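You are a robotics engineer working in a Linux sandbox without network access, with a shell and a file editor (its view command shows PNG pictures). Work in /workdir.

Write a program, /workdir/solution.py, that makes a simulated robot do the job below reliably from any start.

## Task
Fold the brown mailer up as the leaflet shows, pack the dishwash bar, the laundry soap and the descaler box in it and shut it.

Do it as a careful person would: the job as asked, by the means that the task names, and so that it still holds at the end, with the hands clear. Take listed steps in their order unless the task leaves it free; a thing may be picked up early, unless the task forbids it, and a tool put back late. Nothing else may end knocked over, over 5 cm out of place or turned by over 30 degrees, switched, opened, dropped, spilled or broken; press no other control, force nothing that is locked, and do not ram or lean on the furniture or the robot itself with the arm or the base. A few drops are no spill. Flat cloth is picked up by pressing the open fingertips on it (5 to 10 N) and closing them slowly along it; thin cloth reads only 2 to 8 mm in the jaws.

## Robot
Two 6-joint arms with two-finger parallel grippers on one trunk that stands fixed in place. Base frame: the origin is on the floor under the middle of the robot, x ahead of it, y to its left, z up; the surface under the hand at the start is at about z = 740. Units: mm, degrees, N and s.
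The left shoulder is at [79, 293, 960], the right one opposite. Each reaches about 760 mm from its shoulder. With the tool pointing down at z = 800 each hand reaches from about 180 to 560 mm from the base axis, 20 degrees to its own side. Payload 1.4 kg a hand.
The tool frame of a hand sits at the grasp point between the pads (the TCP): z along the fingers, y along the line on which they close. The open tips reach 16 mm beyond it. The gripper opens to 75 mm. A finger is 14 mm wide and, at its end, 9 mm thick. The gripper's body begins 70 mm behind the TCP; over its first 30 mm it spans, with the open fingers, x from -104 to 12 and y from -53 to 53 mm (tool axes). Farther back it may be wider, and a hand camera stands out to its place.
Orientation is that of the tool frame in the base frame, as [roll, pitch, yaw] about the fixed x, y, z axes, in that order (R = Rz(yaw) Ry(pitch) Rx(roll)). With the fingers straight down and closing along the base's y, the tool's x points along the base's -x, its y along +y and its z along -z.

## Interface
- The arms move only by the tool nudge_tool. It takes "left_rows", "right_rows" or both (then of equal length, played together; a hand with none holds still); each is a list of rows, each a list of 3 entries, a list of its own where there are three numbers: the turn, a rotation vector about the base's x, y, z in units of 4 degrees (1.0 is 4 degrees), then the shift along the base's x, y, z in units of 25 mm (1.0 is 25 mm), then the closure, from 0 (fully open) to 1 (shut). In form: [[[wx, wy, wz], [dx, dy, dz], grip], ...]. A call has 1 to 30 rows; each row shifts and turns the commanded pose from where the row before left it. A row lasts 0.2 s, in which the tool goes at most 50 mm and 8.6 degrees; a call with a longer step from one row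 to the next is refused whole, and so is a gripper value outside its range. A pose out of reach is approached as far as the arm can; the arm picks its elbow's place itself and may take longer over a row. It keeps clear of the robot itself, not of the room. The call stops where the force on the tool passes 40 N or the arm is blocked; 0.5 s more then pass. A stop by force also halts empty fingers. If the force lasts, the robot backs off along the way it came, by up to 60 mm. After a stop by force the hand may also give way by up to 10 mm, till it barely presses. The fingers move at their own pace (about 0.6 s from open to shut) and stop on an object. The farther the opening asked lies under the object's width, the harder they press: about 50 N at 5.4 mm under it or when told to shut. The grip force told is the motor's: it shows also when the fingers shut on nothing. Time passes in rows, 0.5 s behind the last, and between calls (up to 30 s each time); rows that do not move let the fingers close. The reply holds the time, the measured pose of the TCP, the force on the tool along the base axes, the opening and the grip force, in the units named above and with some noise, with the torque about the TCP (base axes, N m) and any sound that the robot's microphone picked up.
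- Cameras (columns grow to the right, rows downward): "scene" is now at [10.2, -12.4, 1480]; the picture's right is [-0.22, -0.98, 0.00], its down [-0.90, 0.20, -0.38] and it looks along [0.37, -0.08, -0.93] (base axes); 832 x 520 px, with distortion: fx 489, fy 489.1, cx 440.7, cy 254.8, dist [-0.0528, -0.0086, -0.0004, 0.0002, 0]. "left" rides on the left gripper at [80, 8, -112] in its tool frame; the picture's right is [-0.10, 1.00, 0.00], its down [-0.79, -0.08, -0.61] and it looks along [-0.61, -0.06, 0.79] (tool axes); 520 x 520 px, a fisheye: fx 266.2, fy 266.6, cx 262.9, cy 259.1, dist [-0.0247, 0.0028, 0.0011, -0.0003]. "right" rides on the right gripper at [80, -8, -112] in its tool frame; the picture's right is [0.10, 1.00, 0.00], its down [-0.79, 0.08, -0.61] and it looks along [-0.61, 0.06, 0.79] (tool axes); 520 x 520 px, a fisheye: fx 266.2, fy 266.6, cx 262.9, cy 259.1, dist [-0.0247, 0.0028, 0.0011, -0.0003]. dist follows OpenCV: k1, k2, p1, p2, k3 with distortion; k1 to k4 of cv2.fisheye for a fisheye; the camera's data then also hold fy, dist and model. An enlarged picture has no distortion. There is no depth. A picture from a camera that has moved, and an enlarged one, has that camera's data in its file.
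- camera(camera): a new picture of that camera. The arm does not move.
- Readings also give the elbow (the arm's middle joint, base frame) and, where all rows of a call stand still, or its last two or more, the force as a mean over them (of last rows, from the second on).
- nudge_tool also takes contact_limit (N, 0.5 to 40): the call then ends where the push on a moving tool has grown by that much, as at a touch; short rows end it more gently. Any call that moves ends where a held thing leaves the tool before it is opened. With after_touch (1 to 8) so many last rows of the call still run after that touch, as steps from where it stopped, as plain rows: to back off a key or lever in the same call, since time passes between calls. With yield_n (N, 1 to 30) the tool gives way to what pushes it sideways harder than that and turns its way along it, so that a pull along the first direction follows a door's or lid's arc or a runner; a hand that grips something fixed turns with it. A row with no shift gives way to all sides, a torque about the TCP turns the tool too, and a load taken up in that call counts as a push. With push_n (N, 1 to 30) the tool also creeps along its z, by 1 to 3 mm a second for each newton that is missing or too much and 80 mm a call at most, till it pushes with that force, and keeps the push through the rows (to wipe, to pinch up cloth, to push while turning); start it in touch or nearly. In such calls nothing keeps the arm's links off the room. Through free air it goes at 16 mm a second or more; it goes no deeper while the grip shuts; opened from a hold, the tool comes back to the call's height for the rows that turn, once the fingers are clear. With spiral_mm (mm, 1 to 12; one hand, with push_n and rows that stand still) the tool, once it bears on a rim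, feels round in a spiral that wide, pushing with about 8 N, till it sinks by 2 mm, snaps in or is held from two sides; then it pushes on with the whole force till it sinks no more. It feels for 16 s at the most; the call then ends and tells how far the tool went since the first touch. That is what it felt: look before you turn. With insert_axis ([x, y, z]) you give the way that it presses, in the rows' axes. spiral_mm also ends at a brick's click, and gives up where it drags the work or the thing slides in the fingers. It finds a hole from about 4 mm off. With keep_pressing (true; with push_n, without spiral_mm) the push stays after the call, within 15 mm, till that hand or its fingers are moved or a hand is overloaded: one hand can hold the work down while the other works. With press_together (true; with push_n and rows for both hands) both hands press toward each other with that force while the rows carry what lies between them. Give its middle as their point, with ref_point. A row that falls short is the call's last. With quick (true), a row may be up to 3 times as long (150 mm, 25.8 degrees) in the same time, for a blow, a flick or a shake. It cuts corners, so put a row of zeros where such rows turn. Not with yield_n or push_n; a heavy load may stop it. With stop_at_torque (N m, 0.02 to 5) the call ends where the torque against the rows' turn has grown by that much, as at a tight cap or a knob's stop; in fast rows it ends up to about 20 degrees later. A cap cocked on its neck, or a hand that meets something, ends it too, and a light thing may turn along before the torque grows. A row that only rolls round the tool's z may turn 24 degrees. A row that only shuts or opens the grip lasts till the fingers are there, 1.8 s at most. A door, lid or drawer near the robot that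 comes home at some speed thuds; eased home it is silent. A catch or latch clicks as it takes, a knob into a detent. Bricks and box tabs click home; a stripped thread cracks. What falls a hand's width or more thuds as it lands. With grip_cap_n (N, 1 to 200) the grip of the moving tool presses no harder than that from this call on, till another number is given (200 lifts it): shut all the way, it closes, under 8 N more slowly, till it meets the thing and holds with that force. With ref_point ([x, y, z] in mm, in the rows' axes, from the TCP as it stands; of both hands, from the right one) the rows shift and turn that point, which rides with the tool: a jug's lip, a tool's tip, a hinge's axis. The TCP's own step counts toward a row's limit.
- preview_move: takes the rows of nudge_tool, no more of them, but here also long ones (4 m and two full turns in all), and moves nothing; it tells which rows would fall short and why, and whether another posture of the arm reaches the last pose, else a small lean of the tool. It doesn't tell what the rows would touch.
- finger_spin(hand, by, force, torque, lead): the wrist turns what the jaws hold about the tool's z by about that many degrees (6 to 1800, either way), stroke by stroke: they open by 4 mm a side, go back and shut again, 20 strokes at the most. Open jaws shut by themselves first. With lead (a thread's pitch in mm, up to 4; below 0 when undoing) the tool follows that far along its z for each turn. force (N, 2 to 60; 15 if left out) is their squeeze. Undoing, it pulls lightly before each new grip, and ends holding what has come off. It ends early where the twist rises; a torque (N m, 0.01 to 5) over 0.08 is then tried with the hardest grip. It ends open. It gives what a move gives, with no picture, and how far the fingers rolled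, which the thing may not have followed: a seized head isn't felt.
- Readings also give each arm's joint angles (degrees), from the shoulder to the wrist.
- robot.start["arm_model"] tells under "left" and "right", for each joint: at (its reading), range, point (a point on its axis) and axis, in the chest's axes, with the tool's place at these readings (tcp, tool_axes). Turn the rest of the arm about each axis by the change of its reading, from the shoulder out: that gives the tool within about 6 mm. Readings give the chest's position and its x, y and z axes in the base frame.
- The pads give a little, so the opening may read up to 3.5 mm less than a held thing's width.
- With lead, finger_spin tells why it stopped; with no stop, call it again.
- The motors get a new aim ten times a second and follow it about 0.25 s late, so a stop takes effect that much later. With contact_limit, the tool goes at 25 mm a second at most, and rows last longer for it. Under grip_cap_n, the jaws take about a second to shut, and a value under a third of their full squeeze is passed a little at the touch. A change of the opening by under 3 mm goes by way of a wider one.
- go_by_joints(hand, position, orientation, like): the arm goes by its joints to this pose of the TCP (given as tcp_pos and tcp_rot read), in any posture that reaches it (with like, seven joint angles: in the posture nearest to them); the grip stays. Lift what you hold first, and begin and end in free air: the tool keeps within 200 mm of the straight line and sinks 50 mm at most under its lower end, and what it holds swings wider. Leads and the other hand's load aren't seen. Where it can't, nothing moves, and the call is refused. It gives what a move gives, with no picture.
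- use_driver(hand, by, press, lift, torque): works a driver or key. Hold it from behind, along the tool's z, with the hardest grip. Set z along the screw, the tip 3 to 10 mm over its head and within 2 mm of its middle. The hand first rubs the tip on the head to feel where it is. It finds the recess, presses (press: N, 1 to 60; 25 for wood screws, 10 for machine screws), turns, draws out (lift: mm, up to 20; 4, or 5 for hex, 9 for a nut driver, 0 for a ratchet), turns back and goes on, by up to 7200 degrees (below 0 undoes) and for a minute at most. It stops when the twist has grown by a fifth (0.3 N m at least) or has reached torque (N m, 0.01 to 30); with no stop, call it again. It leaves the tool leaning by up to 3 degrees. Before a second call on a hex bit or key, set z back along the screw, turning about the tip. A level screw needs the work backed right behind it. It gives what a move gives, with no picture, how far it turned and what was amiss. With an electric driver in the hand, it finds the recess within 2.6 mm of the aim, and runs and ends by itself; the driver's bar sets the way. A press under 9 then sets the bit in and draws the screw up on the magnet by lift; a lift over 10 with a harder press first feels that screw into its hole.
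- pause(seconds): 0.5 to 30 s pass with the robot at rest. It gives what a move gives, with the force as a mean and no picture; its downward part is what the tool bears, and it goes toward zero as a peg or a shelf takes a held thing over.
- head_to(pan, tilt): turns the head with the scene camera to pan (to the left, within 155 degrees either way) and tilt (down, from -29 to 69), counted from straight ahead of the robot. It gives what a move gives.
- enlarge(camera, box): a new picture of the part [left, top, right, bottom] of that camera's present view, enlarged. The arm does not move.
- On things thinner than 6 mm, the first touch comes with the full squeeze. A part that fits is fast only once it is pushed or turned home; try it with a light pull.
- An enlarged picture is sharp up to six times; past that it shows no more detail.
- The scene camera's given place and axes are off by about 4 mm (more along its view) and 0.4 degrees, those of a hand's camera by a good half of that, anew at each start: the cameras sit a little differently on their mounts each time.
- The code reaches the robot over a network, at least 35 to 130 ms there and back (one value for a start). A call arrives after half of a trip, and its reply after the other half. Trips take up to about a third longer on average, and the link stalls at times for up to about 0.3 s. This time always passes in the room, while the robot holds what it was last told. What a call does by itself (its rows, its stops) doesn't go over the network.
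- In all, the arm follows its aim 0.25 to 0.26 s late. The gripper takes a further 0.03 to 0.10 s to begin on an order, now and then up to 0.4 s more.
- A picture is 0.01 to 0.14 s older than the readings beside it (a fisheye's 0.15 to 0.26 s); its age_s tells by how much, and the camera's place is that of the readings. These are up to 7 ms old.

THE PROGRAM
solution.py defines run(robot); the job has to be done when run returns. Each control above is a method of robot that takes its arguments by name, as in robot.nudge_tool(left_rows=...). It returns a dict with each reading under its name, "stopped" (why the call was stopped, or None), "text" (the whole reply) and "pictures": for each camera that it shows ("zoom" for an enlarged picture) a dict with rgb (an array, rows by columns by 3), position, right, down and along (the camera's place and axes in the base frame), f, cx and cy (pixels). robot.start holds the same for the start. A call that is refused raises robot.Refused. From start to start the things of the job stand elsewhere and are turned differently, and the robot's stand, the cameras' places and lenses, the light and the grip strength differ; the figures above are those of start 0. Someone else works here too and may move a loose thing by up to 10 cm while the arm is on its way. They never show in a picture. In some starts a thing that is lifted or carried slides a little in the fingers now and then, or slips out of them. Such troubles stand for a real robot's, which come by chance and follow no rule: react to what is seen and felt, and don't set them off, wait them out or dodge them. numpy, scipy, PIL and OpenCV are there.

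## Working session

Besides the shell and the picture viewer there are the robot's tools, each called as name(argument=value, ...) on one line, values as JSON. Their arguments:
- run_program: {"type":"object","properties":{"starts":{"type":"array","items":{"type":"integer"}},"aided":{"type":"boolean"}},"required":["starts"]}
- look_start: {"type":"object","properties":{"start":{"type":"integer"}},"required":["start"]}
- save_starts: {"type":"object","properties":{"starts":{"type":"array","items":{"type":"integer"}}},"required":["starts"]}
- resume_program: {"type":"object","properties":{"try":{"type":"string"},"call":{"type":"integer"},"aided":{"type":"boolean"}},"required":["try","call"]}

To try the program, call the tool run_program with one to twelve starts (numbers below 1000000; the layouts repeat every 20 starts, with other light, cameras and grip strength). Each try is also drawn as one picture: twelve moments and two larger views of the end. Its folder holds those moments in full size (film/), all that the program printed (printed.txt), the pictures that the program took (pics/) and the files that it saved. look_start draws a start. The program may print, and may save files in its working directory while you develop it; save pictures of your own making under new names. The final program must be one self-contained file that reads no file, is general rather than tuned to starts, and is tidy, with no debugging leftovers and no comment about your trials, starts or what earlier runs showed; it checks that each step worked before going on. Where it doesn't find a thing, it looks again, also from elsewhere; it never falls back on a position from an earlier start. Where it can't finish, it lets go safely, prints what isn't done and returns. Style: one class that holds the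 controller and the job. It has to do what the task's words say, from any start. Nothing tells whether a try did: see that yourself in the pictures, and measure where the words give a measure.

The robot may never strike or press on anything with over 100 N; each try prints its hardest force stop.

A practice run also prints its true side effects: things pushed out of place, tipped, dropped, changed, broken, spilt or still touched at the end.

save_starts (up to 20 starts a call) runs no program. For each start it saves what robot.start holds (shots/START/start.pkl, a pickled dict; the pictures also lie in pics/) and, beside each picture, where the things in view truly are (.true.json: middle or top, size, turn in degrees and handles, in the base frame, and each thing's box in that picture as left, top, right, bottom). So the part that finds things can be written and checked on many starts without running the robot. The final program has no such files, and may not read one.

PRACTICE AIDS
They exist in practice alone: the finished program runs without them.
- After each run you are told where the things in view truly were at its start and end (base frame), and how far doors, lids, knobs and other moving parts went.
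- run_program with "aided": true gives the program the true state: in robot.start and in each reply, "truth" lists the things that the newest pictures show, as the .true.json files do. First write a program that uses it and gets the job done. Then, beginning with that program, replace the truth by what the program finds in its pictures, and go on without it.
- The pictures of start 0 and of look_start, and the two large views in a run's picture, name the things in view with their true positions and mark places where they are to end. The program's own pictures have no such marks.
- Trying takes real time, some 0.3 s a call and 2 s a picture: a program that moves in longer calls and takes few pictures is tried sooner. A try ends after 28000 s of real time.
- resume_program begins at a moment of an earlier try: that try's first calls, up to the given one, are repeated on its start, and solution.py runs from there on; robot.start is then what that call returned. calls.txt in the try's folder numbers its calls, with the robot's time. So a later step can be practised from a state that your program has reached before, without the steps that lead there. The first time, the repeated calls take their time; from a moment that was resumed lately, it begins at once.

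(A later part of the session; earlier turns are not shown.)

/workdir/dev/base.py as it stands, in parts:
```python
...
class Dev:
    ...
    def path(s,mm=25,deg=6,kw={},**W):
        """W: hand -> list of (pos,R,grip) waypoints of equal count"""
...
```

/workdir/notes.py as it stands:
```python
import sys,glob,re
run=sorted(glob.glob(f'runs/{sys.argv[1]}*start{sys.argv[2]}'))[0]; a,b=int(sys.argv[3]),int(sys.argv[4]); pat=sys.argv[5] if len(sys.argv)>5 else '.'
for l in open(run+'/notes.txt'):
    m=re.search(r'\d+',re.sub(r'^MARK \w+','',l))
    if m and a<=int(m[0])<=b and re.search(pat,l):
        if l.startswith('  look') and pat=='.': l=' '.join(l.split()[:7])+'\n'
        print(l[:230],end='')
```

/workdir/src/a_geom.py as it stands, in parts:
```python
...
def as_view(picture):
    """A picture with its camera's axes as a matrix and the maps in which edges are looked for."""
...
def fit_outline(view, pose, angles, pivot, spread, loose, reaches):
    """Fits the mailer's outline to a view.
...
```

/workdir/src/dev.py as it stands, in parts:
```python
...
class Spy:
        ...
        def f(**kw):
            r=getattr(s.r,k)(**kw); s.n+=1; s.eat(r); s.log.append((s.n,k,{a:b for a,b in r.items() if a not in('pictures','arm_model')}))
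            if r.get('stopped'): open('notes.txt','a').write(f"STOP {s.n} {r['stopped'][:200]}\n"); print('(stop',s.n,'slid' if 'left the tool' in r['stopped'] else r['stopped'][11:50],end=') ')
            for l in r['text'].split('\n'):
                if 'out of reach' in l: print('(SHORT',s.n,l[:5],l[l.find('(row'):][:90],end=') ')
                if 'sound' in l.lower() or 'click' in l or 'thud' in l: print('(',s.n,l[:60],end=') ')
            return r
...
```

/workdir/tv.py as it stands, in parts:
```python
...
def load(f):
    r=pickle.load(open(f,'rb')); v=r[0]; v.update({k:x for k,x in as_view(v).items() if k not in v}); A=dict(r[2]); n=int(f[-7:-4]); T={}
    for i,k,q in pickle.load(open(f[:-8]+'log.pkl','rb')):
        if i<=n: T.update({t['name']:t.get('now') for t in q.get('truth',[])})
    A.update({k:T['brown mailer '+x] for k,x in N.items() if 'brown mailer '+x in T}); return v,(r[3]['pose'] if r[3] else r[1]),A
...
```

```bash
cd /workdir && for s in 0 3; do grep -E 'MARK (rbe|stood|right|second|left|p3|lid|tuck|tucked|shut) ' runs/113*start$s/notes.txt | cut -c1-220; grep '^inspect' runs/113*start$s/notes.txt | cut -c1-200; done; python3 notes.py 113 0 440 560 | grep -v look | cut -c1-170 | tail -60
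```

```text
MARK rbe 314 bw=66 lbe=85 l=-68 fw=79 rbe=95 llw=95 rfe=95 rlw=90 tf=-1 lfe=88 M=(358,-156,-101,0)
MARK stood 336 bw=70 lbe=85 l=-68 fw=85 rbe=95 llw=95 riw=1 rwt=1 rfe=95 row=45 rlw=90 tf=-1 lfe=88 M=(350,-155,-100,0)
MARK right 378 bw=91 lbe=90 low=1 l=-68 fw=85 rbe=90 llw=95 riw=95 rwt=84 rfe=90 row=90 rlw=90 tf=-1 lfe=88 M=(350,-154,-100,0)
MARK second 399 bw=91 lbe=90 low=80 l=-68 fw=85 rbe=90 llw=95 riw=96 rwt=84 rfe=90 row=90 rlw=90 tf=-1 lwt=1 liw=1 lfe=88 M=(346,-74,-112,0)
MARK left 432 bw=91 lbe=90 low=90 l=-69 fw=86 rbe=90 llw=94 riw=96 rwt=84 rfe=90 row=90 rlw=90 tf=-1 lwt=80 liw=99 lfe=90 M=(340,-82,-114,0)
MARK p3 520 bw=91 lbe=90 low=90 l=-70 fw=86 rbe=90 llw=94 riw=96 rwt=84 rfe=90 row=90 rlw=90 tf=-1 lwt=80 liw=99 lfe=90 M=(339,-83,-114,0)
MARK lid 539 bw=91 lbe=90 low=90 l=-5 fw=86 rbe=90 llw=94 riw=96 rwt=84 rfe=90 row=90 rlw=90 tf=-1 lwt=80 liw=99 lfe=90 M=(339,-83,-114,0)
MARK tuck 565 bw=89 lbe=90 low=90 l=-4 fw=86 rbe=90 llw=94 riw=96 rwt=83 rfe=90 row=90 rlw=90 tf=68 lwt=80 liw=99 lfe=90 M=(325,-67,-113,0)
MARK tucked 623 bw=89 lbe=90 low=90 l=22 fw=86 rbe=90 llw=94 riw=96 rwt=83 rfe=90 row=90 rlw=90 tf=70 lwt=80 liw=99 lfe=90 M=(322,-68,-115,0)
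inspect 269 seen/true {'right front ear': (-2, 92)}
inspect 292 seen/true {'lid': (-61, -68)}
inspect 399 seen/true {'left outer': (39, 80), 'left top': (5, 1)}
inspect 565 seen/true {'lid': (1, -4)}
inspect 623 seen/true {'back': (67, 89), 'lid': (78, 22), 'right outer': (98, 90)}
MARK rbe 295 bw=67 lbe=86 fw=78 l=-69 rbe=93 llw=93 lfe=88 rlw=90 tf=-1 rfe=92 M=(365,-80,-102,0)
MARK stood 317 bw=72 lbe=86 fw=86 l=-69 rbe=93 row=41 llw=93 lfe=88 riw=1 rwt=8 rlw=90 tf=-1 rfe=92 M=(364,-73,-101,0)
MARK right 377 bw=91 lbe=93 fw=86 l=-64 rbe=90 row=90 llw=83 lfe=88 riw=100 rwt=79 rlw=96 tf=-1 rfe=90 M=(354,-62,-102,0)
MARK second 398 bw=91 lbe=93 low=44 fw=86 l=-65 lwt=1 rbe=90 row=90 llw=83 lfe=89 riw=100 rwt=79 rlw=96 tf=-1 rfe=90 liw=1 M=(354,-68,-111,0)
MARK left 431 bw=91 lbe=90 low=90 fw=86 l=-65 lwt=87 rbe=90 row=90 llw=83 lfe=90 riw=99 rwt=80 rlw=95 tf=-1 rfe=90 liw=93 M=(349,-81,-115,0)
MARK p3 507 bw=91 lbe=90 low=90 fw=86 l=-70 lwt=87 rbe=90 row=90 llw=83 lfe=90 riw=99 rwt=80 rlw=95 tf=-1 rfe=90 liw=93 M=(346,-86,-113,0)
MARK lid 525 bw=91 lbe=90 low=90 fw=86 l=-5 lwt=87 rbe=90 row=90 llw=83 lfe=90 riw=99 rwt=80 rlw=95 tf=-1 rfe=90 liw=93 M=(346,-87,-113,0)
MARK tuck 551 bw=91 lbe=90 low=90 fw=86 l=-4 lwt=87 rbe=90 row=90 llw=83 lfe=90 riw=99 rwt=80 rlw=95 tf=69 rfe=90 liw=93 M=(346,-85,-113,0)
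MARK tucked 579 bw=91 lbe=90 low=90 fw=86 l=77 lwt=87 rbe=90 row=90 llw=89 lfe=90 riw=99 rwt=80 rlw=95 tf=98 rfe=90 liw=93 M=(346,-87,-114,0)
MARK shut 621 bw=90 lbe=90 low=90 fw=86 l=92 lwt=87 rbe=90 row=90 llw=89 lfe=90 riw=99 rwt=80 rlw=96 tf=88 rfe=90 liw=93 M=(347,-87,-114,0)
inspect 206 seen/true {'lid': (-64, -69)}
inspect 250 seen/true {'lid': (-60, -69), 'right front ear': (-2, 92)}
inspect 273 seen/true {'lid': (-59, -69)}
inspect 295 seen/true {'lid': (-61, -69)}
inspect 317 seen/true {'left wing': (102, 93), 'lid': (-52, -69)}
inspect 346 seen/true {'left wing': (101, 93), 'lid': (-63, -68), 'right top': (59, 75), 'right inner': (65, 104)}
inspect 377 seen/true {'left wing': (99, 83), 'right inner': (85, 100)}
inspect 398 seen/true {'right inner': (85, 100)}
inspect 431 seen/true {'lid': (-70, -65)}
inspect 525 seen/true {'back': (98, 91), 'lid': (-14, -5), 'right top': (68, 80)}
inspect 551 seen/true {'right outer': (96, 90), 'right top': (68, 80)}
inspect 579 seen/true {'left wing': (83, 89), 'right outer': (97, 90), 'right top': (68, 80)}
inspect 593 seen/true {'right wing': (95, 100), 'left wing': (83, 89), 'right outer': (97, 90), 'right top': (68, 80)}
inspect 607 seen/true {'right wing': (95, 108), 'left wing': (83, 89), 'right outer': (95, 90), 'right top': (67, 80)}
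inspect 621 seen/true {'left wing': (83, 89), 'right outer': (98, 90), 'right top': (66, 80)}
441 took l:-247,-89,9 lag-2,1,2 F0,1,2 w48.9 
445 over l:55,-4,104 lag-2,-1,0 F0,-2,0 w48.9 l=-70
446 follow [ 2.  1. -0.] l:56,-4,74 lag-2,-1,2 F-1,0,0 w48.9 
449 down l:57,-2,16 lag-1,1,0 F0,0,0 w48.9 
454 lies (array([58.9,  1.6, 12. ]), np.float64(270.4249657875594)) M=(338,-83,-114,0)
MARK p1 459 bw=91 lbe=90 low=90 l=-70 fw=86 rbe=90 llw=94 riw=96 rwt=84 rfe=90 row=90 rlw=90 tf=-1 lwt=80 liw=99 lfe=90 M=(338,-83,-114,0)
463 seen (array([443.9, 191.4, 752. ]), 98.74616241455078) 0 l:-296,-10,57 lag-2,1,4 F1,-2,0 w67.8 
468 took l:-293,-13,9 lag1,0,2 F0,1,1 w44.1 
472 over l:5,-4,102 lag-2,0,1 F-1,0,0 w44.1 
473 follow [ 2. -1. -0.] l:-7,-2,69 lag-2,1,0 F0,1,-1 w44.1 
476 down l:6,-4,10 lag-3,-1,-1 F-3,-2,2 w44.1 M=(339,-83,-114,0)
481 lies (array([ 4.1,  0.8, 12. ]), np.float64(269.6525944464459)) M=(338,-83,-114,0)
MARK p2 484 bw=91 lbe=90 low=90 l=-70 fw=86 rbe=90 llw=94 riw=96 rwt=84 rfe=90 row=90 rlw=90 tf=-1 lwt=80 liw=99 lfe=90 M=(338,-83,-114,0)
488 seen (array([529.1, 204.9, 752. ]), 94.96974086761475) 0 l:-341,61,56 lag-3,0,3 F0,-5,0 w66.8 
493 took l:-340,60,12 lag0,2,3 F0,-2,0 w47.4 
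STOP 494 stopped in row 3 (left hand): the held thing left the tool; the commanded pose is now the measured one
498 seen (array([517.5, 202.3, 752. ]), 94.39870500564575) 0 l:-340,58,54 lag-1,-1,2 F0,2,0 w67.0 
503 took l:-335,50,8 lag-2,1,0 F-2,6,-1 w47.3 
507 over l:-52,-7,106 lag3,-4,2 F1,2,1 w47.3 
508 follow [-1.  3. -0.] l:-55,-6,74 lag1,-3,3 F0,0,0 w47.3 
509 follow [-1.  2. -0.] l:-55,-5,73 lag2,-3,1 F-1,-2,-1 w47.3 
512 down l:-56,-4,15 lag1,-2,1 F0,0,-1 w47.3 
517 lies (array([-58.5,  -5.1,  12. ]), np.float64(270.2037289973009)) M=(339,-83,-114,0)
MARK p3 520 bw=91 lbe=90 low=90 l=-70 fw=86 rbe=90 llw=94 riw=96 rwt=84 rfe=90 row=90 rlw=90 tf=-1 lwt=80 liw=99 lfe=90 M=(339,-83,-114,0)
524 grasp l:-30,-70,47 lag0,0,2 F-1,0,-1 w2.4 
528 under r:77,156,60 lag1,-3,-1 F1,1,-1 w0.0 l=-68
529 lid r:77,46,156 lag0,6,-2 F2,5,1 w0.0 l=15
531 rest r:149,115,143 lag-1,-1,-1 F0,0,0 w0.0 
MARK lid 539 bw=91 lbe=90 low=90 l=-5 fw=86 rbe=90 llw=94 riw=96 rwt=84 rfe=90 row=90 rlw=90 tf=-1 lwt=80 liw=99 lfe=90 M=(339,-83,-114,0)
543 grasp l:-64,-74,49 lag-2,-4,3 F0,0,-1 w2.4 M=(337,-82,-114,0)
549 grasp r:68,74,225 lag4,2,0 F-1,1,3 w1.7 l=-7 tf=6 M=(328,-74,-114,0)
550 bend r:66,62,225 lag4,-8,-2 F2,0,4 w2.1 l=-5 tf=24 M=(329,-73,-113,0)
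551 bend r:65,67,218 lag2,-5,-3 F-3,-1,0 w2.1 l=-12 tf=50 M=(329,-72,-113,0)
552 bend r:65,77,206 lag1,-4,-3 F0,-2,0 w2.1 l=-20 tf=74 M=(330,-72,-113,0)
553 bend r:65,89,190 lag0,-2,-2 F2,-2,-1 w2.1 l=-28 tf=100 M=(331,-71,-113,0)
554 bend r:65,107,175 lag1,-1,0 F0,-1,-1 w2.1 bw=89 l=-34 rwt=83 tf=118 M=(332,-71,-113,0)
556 bent r:64,20,203 lag0,1,1 F2,1,0 w1.7 l=6 tf=68 M=(331,-71,-113,0)
557 left r:64,5,269 lag0,0,1 F0,-1,0 w29.8 l=-4
```

```bash
cd /workdir && python3 notes.py 113 3 318 378 | grep -v look | cut -c1-150; echo; python3 notes.py 113 1 294 325 | grep -v look | cut -c1-150; echo;  python3 notes.py 113 0 337 378 | grep -v look | cut -c1-150
```

```text
321 grasp l:-107,41,52 lag1,-1,3 F2,2,1 w1.7 lbe=90 l=-68 M=(364,-72,-101,0)
322 held l:-106,19,37 lag13,27,19 F-2,1,12 w1.7 bw=92 M=(363,-71,-101,0)
326 b165 r:91,-21,74 lag0,2,2 F1,1,3 w65.4 row=90 riw=13 rwt=65
327 w r:92,-21,62 lag-5,3,4 F0,-1,5 w57.7 row=87 rwt=81
328 w66 r:92,-22,60 lag14,-2,-4 F6,-1,-1 w40.7 row=89 riw=26 rwt=76 M=(362,-71,-101,0)
329 w62 r:95,-24,59 lag9,-3,-2 F3,2,5 w30.7 bw=91 lbe=91 rbe=92 riw=38 M=(362,-68,-102,0)
STOP 330 stopped in row 2 (right hand): the held thing left the tool; the commanded pose is now the measured one
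331 w55 r:95,-25,54 lag8,-4,-1 F9,-3,10 w24.6 lbe=92 row=90 riw=45 rwt=86 M=(361,-68,-102,0)
332 w46 r:95,-24,47 lag10,-5,-1 F6,-2,8 w21.8 rbe=93 riw=58 rwt=92 M=(361,-67,-102,0)
333 w30 r:94,-22,34 lag14,-6,0 F4,0,6 w23.9 riw=66
334 w14 r:90,-21,18 lag14,-5,0 F3,0,2 w31.3 riw=62 rwt=95
335 pinch r:99,-21,18 lag1,-2,2 F7,3,2 w14.3 rbe=91 riw=102 rwt=72 rfe=90 M=(362,-66,-102,0)
335 ! the right wall doe l:-103,24,36 lag10,28,18 F-3,-1,20 w1.7 r:99,-21,18 lag1,-2,2 F7,3,2 w14.3 
inspect 346 seen/true {'left wing': (101, 93), 'lid': (-63, -68), 'right top': (59, 75), 'right inner': (65, 104)}
350 grasp l:-103,27,38 lag0,1,1 F0,-2,1 w2.5 bw=90 lbe=94 l=-69 rbe=90 llw=83 riw=103 rwt=75 M=(363,-66,-102,0)
351 held l:-104,24,38 lag5,11,11 F0,6,16 w2.5 bw=91 lbe=93 low=1 l=-65 M=(362,-66,-102,2)
355 b165 r:88,-24,73 lag-3,-1,1 F1,-1,1 w65.5 l=-64 rwt=76 M=(361,-66,-102,2)
356 w r:95,-24,59 lag-2,0,1 F0,1,1 w58.4 rwt=77
357 w66 r:87,-24,60 lag8,-4,-4 F3,2,0 w40.8 M=(360,-64,-102,1)
358 w62 r:91,-26,58 lag5,-5,-3 F2,1,2 w30.0 lbe=94 M=(358,-62,-102,1)
359 w55 r:92,-25,53 lag4,-4,-2 F2,-3,1 w26.6 M=(357,-61,-102,1)
360 w46 r:92,-24,46 lag6,-5,-2 F6,-3,2 w22.9 llw=84 M=(356,-60,-102,0)
361 w30 r:90,-22,32 lag11,-6,-1 F4,0,1 w24.4 
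362 w14 r:88,-20,16 lag12,-5,-2 F2,-1,3 w27.8 riw=102 M=(355,-59,-102,0)
363 pinch r:101,-22,16 lag4,-3,0 F-6,2,6 w8.7 riw=104 rwt=76 M=(353,-61,-102,0)
364 up r:100,-23,53 lag-1,-1,0 F1,0,-1 w11.9 riw=103
366 shut r:101,-23,53 lag0,-1,0 F1,-1,1 w8.3 riw=104
367 wrung r:101,-24,53 lag5,-9,8 F7,-2,9 w10.6 llw=83 riw=99 rwt=82
inspect 377 seen/true {'left wing': (99, 83), 'right inner': (85, 100)}
MARK right 377 bw=91 lbe=93 fw=86 l=-64 rbe=90 row=90 llw=83 lfe=88 riw=100 rwt=79 rlw=96 tf=-1 rfe=90 M=(354,-62,-102,0)

297 grasp l:-107,41,50 lag2,0,2 F-1,-1,0 w1.6 lbe=90 M=(356,-151,-100,0)
298 held l:-106,20,35 lag15,22,18 F2,4,13 w1.6 bw=92 M=(358,-152,-99,0)
302 b165 r:90,-22,74 lag0,1,1 F2,0,4 w65.1 low=1 riw=13 rwt=64 row=90
303 w r:89,-21,62 lag-7,2,4 F-1,0,3 w58.2 riw=20 rwt=69
304 w66 r:87,-23,61 lag8,0,-3 F6,-1,2 w40.2 riw=30 M=(357,-149,-99,0)
STOP 305 stopped in row 1 (right hand): the held thing left the tool; the commanded pose is now the measured one
306 w62 r:91,-25,59 lag4,-1,-1 F2,-2,2 w30.3 lbe=91 riw=40 M=(357,-147,-100,0)
STOP 307 stopped in row 2 (right hand): the held thing left the tool; the commanded pose is now the measured one
308 w55 r:92,-25,55 lag4,-1,1 F4,0,8 w26.0 bw=91 riw=56 rwt=70 M=(357,-148,-100,0)
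STOP 309 stopped in row 2 (right hand): the held thing left the tool; the commanded pose is now the measured one
310 w46 r:94,-25,47 lag6,-3,0 F5,0,8 w23.6 riw=80 rwt=68 row=88 M=(357,-148,-101,0)
311 w30 r:92,-23,32 lag9,-5,0 F5,-2,4 w23.3 riw=92 row=89
312 w14 r:90,-20,17 lag9,-3,0 F4,-1,4 w26.7 riw=95 rwt=66
313 pinch r:101,-18,16 lag2,2,0 F-4,0,0 w8.4 riw=113 rwt=67 rbe=90 row=90 rfe=90 M=(358,-149,-100,0)
314 up r:108,-12,50 lag6,6,-3 F1,-1,-7 w11.4 low=7 riw=112 rwt=64 M=(362,-159,-98,7)
316 shut r:107,-17,52 lag6,1,-1 F1,0,0 w8.1 low=3 riw=120 rwt=59 M=(359,-158,-99,3)
317 wrung r:108,-22,53 lag10,-11,7 F11,-2,9 w16.6 lbe=92 low=4 riw=119 rwt=60 M=(358,-156,-100,4)
STOP 318 stopped in row 4 (right hand): the held thing left the tool; the commanded pose is now the measured one
321 shut r:106,-19,52 lag7,-1,-2 F-1,2,1 w8.9 lbe=89 low=1 rwt=56 M=(358,-154,-100,0)
322 wrung r:107,-20,52 lag10,-9,8 F8,-1,8 w14.6 lbe=90 riw=120 rwt=60 M=(358,-154,-100,1)
325 shut r:106,-18,52 lag7,0,-2 F-1,0,-1 w8.9 lbe=89 rwt=55 M=(359,-154,-99,0)

340 grasp l:-106,42,52 lag2,0,3 F3,3,2 w1.7 lbe=90 M=(351,-156,-100,0)
341 held l:-107,18,37 lag14,21,18 F-1,2,13 w1.7 bw=92 lbe=88 M=(350,-157,-99,0)
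345 b165 r:92,-24,74 lag1,-1,1 F1,0,3 w65.1 riw=14 rwt=64 row=90 M=(350,-156,-99,0)
346 w r:93,-23,60 lag-3,0,2 F0,0,3 w58.2 riw=17 rwt=78 row=86
347 w66 r:90,-24,61 lag11,-1,-3 F5,2,-3 w41.2 lbe=89 riw=26 rwt=75 row=88
STOP 348 stopped in row 1 (right hand): the held thing left the tool; the commanded pose is now the measured one
349 w62 r:94,-26,58 lag7,-2,-2 F6,0,4 w30.5 lbe=90 riw=36 rwt=76 row=89 M=(349,-155,-99,0)
STOP 350 stopped in row 2 (right hand): the held thing left the tool; the commanded pose is now the measured one
351 w55 r:94,-26,53 lag6,-3,-2 F2,1,3 w24.3 riw=48 rwt=86 rfe=92 row=90 M=(349,-155,-100,0)
STOP 352 stopped in row 2 (right hand): the held thing left the tool; the commanded pose is now the measured one
353 w46 r:95,-25,45 lag8,-3,-2 F1,1,4 w20.6 riw=61 rwt=92 rfe=91 M=(350,-155,-100,0)
354 w30 r:94,-24,32 lag11,-5,0 F4,-2,7 w22.2 rbe=94 riw=68 rwt=93
355 w14 r:91,-22,18 lag10,-5,1 F3,0,5 w27.8 riw=66
356 pinch r:101,-22,17 lag2,-2,2 F0,1,13 w8.9 rbe=90 riw=111 rwt=69 rfe=90 M=(350,-154,-100,0)
357 up r:101,-24,52 lag0,-2,-1 F0,0,-1 w11.7 bw=91 low=1 riw=104 rwt=70
359 shut r:102,-23,52 lag1,-1,-1 F2,-2,0 w8.3 riw=111 rwt=69
360 wrung r:103,-23,51 lag6,-9,6 F7,0,6 w14.2 riw=110 rwt=70
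363 shut r:101,-24,53 lag2,-2,-1 F-2,2,0 w9.8 riw=109 rwt=69
364 wrung r:103,-24,52 lag7,-9,7 F4,0,10 w14.1 riw=108 rwt=72
367 shut r:101,-22,53 lag3,0,-1 F0,1,0 w10.2 riw=105 rwt=75
368 wrung r:103,-23,51 lag6,-8,7 F7,-1,7 w14.3 riw=96 rwt=84
MARK right 378 bw=91 lbe=90 low=1 l=-68 fw=85 rbe=90 llw=95 riw=95 rwt=84 rfe=90 row=90 rlw=90 tf=-1 lfe=88 M=(350,-154,-100,0)
```

```bash
cd /workdir && cat tmp/m.py; python3 notes.py 113 0 266 270 'look' | cut -c1-200; python3 tmp/m.py 113_start0 800 269 292
```

```text
import sys,glob
from PIL import Image
run=sorted(glob.glob(f'runs/{sys.argv[1]}*'))[0]; w=int(sys.argv[2]); ims=[Image.open(f'{run}/f{int(n):03d}.jpg') for n in sys.argv[3:]]
ims=[i.resize((w,int(w*i.height/i.width)),Image.LANCZOS) for i in ims]; c=min(3,len(ims)); H=max(i.height for i in ims)
W=Image.new('RGB',(w*c,H*((len(ims)+c-1)//c)))
for k,i in enumerate(ims): W.paste(i,(k%c*w,k//c*H))
W.save('tmp/m.png')
  look 269 scene 532 0.83 M 358,-159,-100 rw=90 lw=96 b=65 l=-67 lbe=91 rbe=-7 f=80 lfe=91 rfe=-2
```

View /workdir/tmp/m.png

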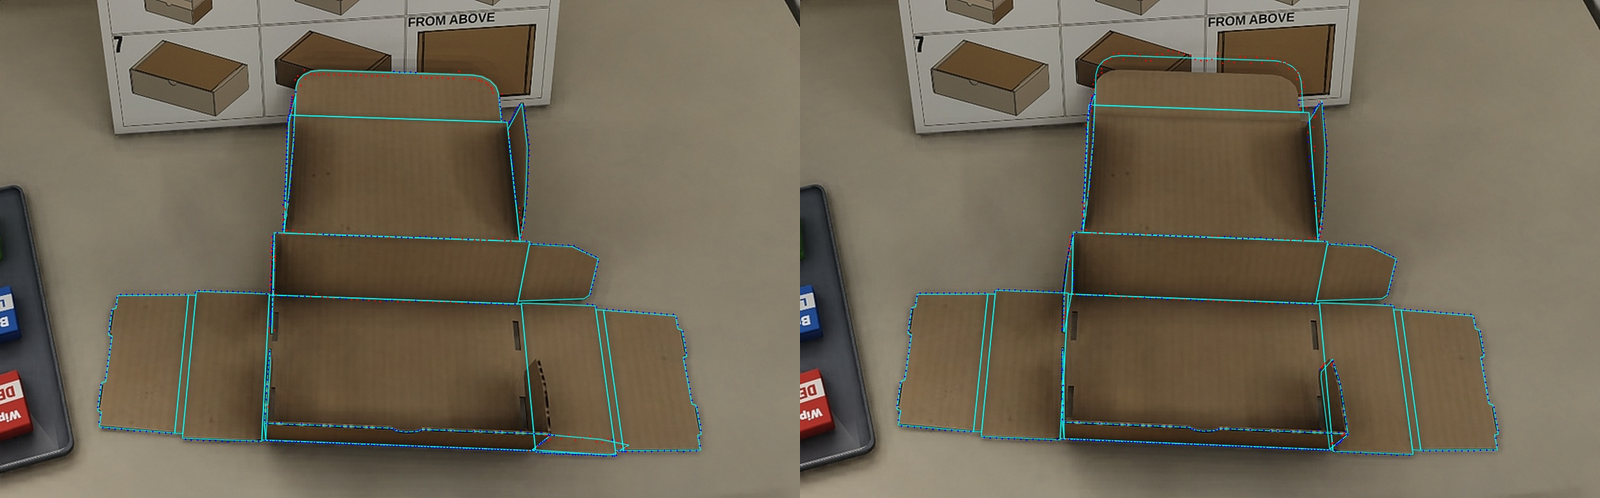

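```bash
cd /workdir && cat > tmp/hyp.py <<'E'
import sys; sys.path.insert(0,'/workdir')
from plan import *
import re
STEP={'wr':{'right wing':(0,92)},'wl':{'left wing':(0,92)},'front':{'front':(40,88)},'lfe':{'left front ear':(-5,92)},'lbe':{'left back ear':(-7,92)},'rfe':{'right front ear':(-5,92)},'rbe':{'right back ear':(-7,92)},'stood':{'right outer':(0,42)},'second':{'left outer':(0,42)},'tuck':{'tuck':(0,68)}}
def score(f,over):
    v,p,A,fit,T,M=pickle.load(open(f,'rb')); v=as_view(dict(v,right=v['axes'][:,0],down=v['axes'][:,1],along=v['axes'][:,2]))
    A={**T,**over}; loose={n:7. for n,a in A.items() if abs(a)>2 or n in over}
    best=max((fit_outline(v,fit['pose'],A,v['position'],np.diag([3,3,3,.3,.3,.3])**2,loose,r) for r in((12,8,5,3,3,3),(36,26,18,12,8,5,3,3))),key=lambda f:f['found']*f['share'])
    return best['found'],best['share'],[round(best['angles'][k]) for k in over]
for run in sorted(glob.glob('runs/113*start[03]')):
    marks=[(l.split()[1],int(l.split()[2])) for l in open(run+'/notes.txt') if l.startswith('MARK')]
    for (_,a),(t,b) in zip(marks,marks[1:]):
        if t not in STEP or not glob.glob(f'{run}/v{a:03d}.pkl'): continue
        out=[]
        for n in (a,b):
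            s=[score(f'{run}/v{n:03d}.pkl',{k:v[i] for k,v in STEP[t].items()}) for i in(0,1)]
            out.append('%.3f (%+d %+.3f %s%s)'%(s[1][0]*s[1][1]/s[0][0]/s[0][1],s[1][0]-s[0][0],s[1][1]-s[0][1],s[0][2],s[1][2]))
        print(run[-1],t,'notdone',out[0],'done',out[1])
E
python3 tmp/hyp.py
```

```text
0 wl notdone 0.747 (-34 -0.134 [0][92]) done 1.432 (+76 +0.096 [0][96])
0 front notdone 0.523 (-81 -0.295 [26][84]) done 1.048 (+15 +0.015 [85][85])
0 lfe notdone 0.898 (-30 -0.041 [-9][92]) done 1.015 (+7 +0.002 [-1][91])
0 lbe notdone 0.891 (-13 -0.074 [-7][96]) done 1.140 (+43 +0.040 [-7][92])
0 rfe notdone 0.914 (-24 -0.037 [-9][92]) done 1.000 (-1 +0.002 [-2][95])
0 rbe notdone 0.914 (-12 -0.054 [-7][98]) done 1.143 (+42 +0.043 [-7][96])
0 stood notdone 0.757 (-58 -0.127 [-1][47]) done 1.373 (+69 +0.143 [-1][45])
0 second notdone 1.017 (+4 +0.008 [0][1]) done 1.306 (+50 +0.112 [4][41])
0 tuck notdone 0.692 (-51 -0.177 [-2][68]) done 1.621 (+118 +0.144 [0][67])
3 wl notdone 0.746 (-34 -0.130 [1][92]) done 1.479 (+78 +0.107 [0][94])
3 front notdone 0.502 (-88 -0.301 [26][85]) done 1.085 (+20 +0.035 [85][86])
3 lfe notdone 0.896 (-29 -0.043 [-10][92]) done 0.999 (-1 +0.001 [-1][89])
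3 lbe notdone 0.902 (-7 -0.072 [-8][99]) done 1.131 (+38 +0.036 [-7][93])
3 rfe notdone 0.918 (-23 -0.031 [-10][92]) done 1.002 (+0 +0.002 [-2][93])
3 rbe notdone 0.901 (-8 -0.071 [-8][100]) done 1.153 (+45 +0.044 [-7][93])
3 stood notdone 0.723 (-68 -0.141 [0][36]) done 1.171 (+44 +0.062 [37][40])
3 second notdone 0.703 (-72 -0.145 [0][37]) done 1.300 (+52 +0.119 [-2][43])
3 tuck notdone 0.690 (-53 -0.157 [-2][67]) done 1.576 (+109 +0.133 [-1][68])
```

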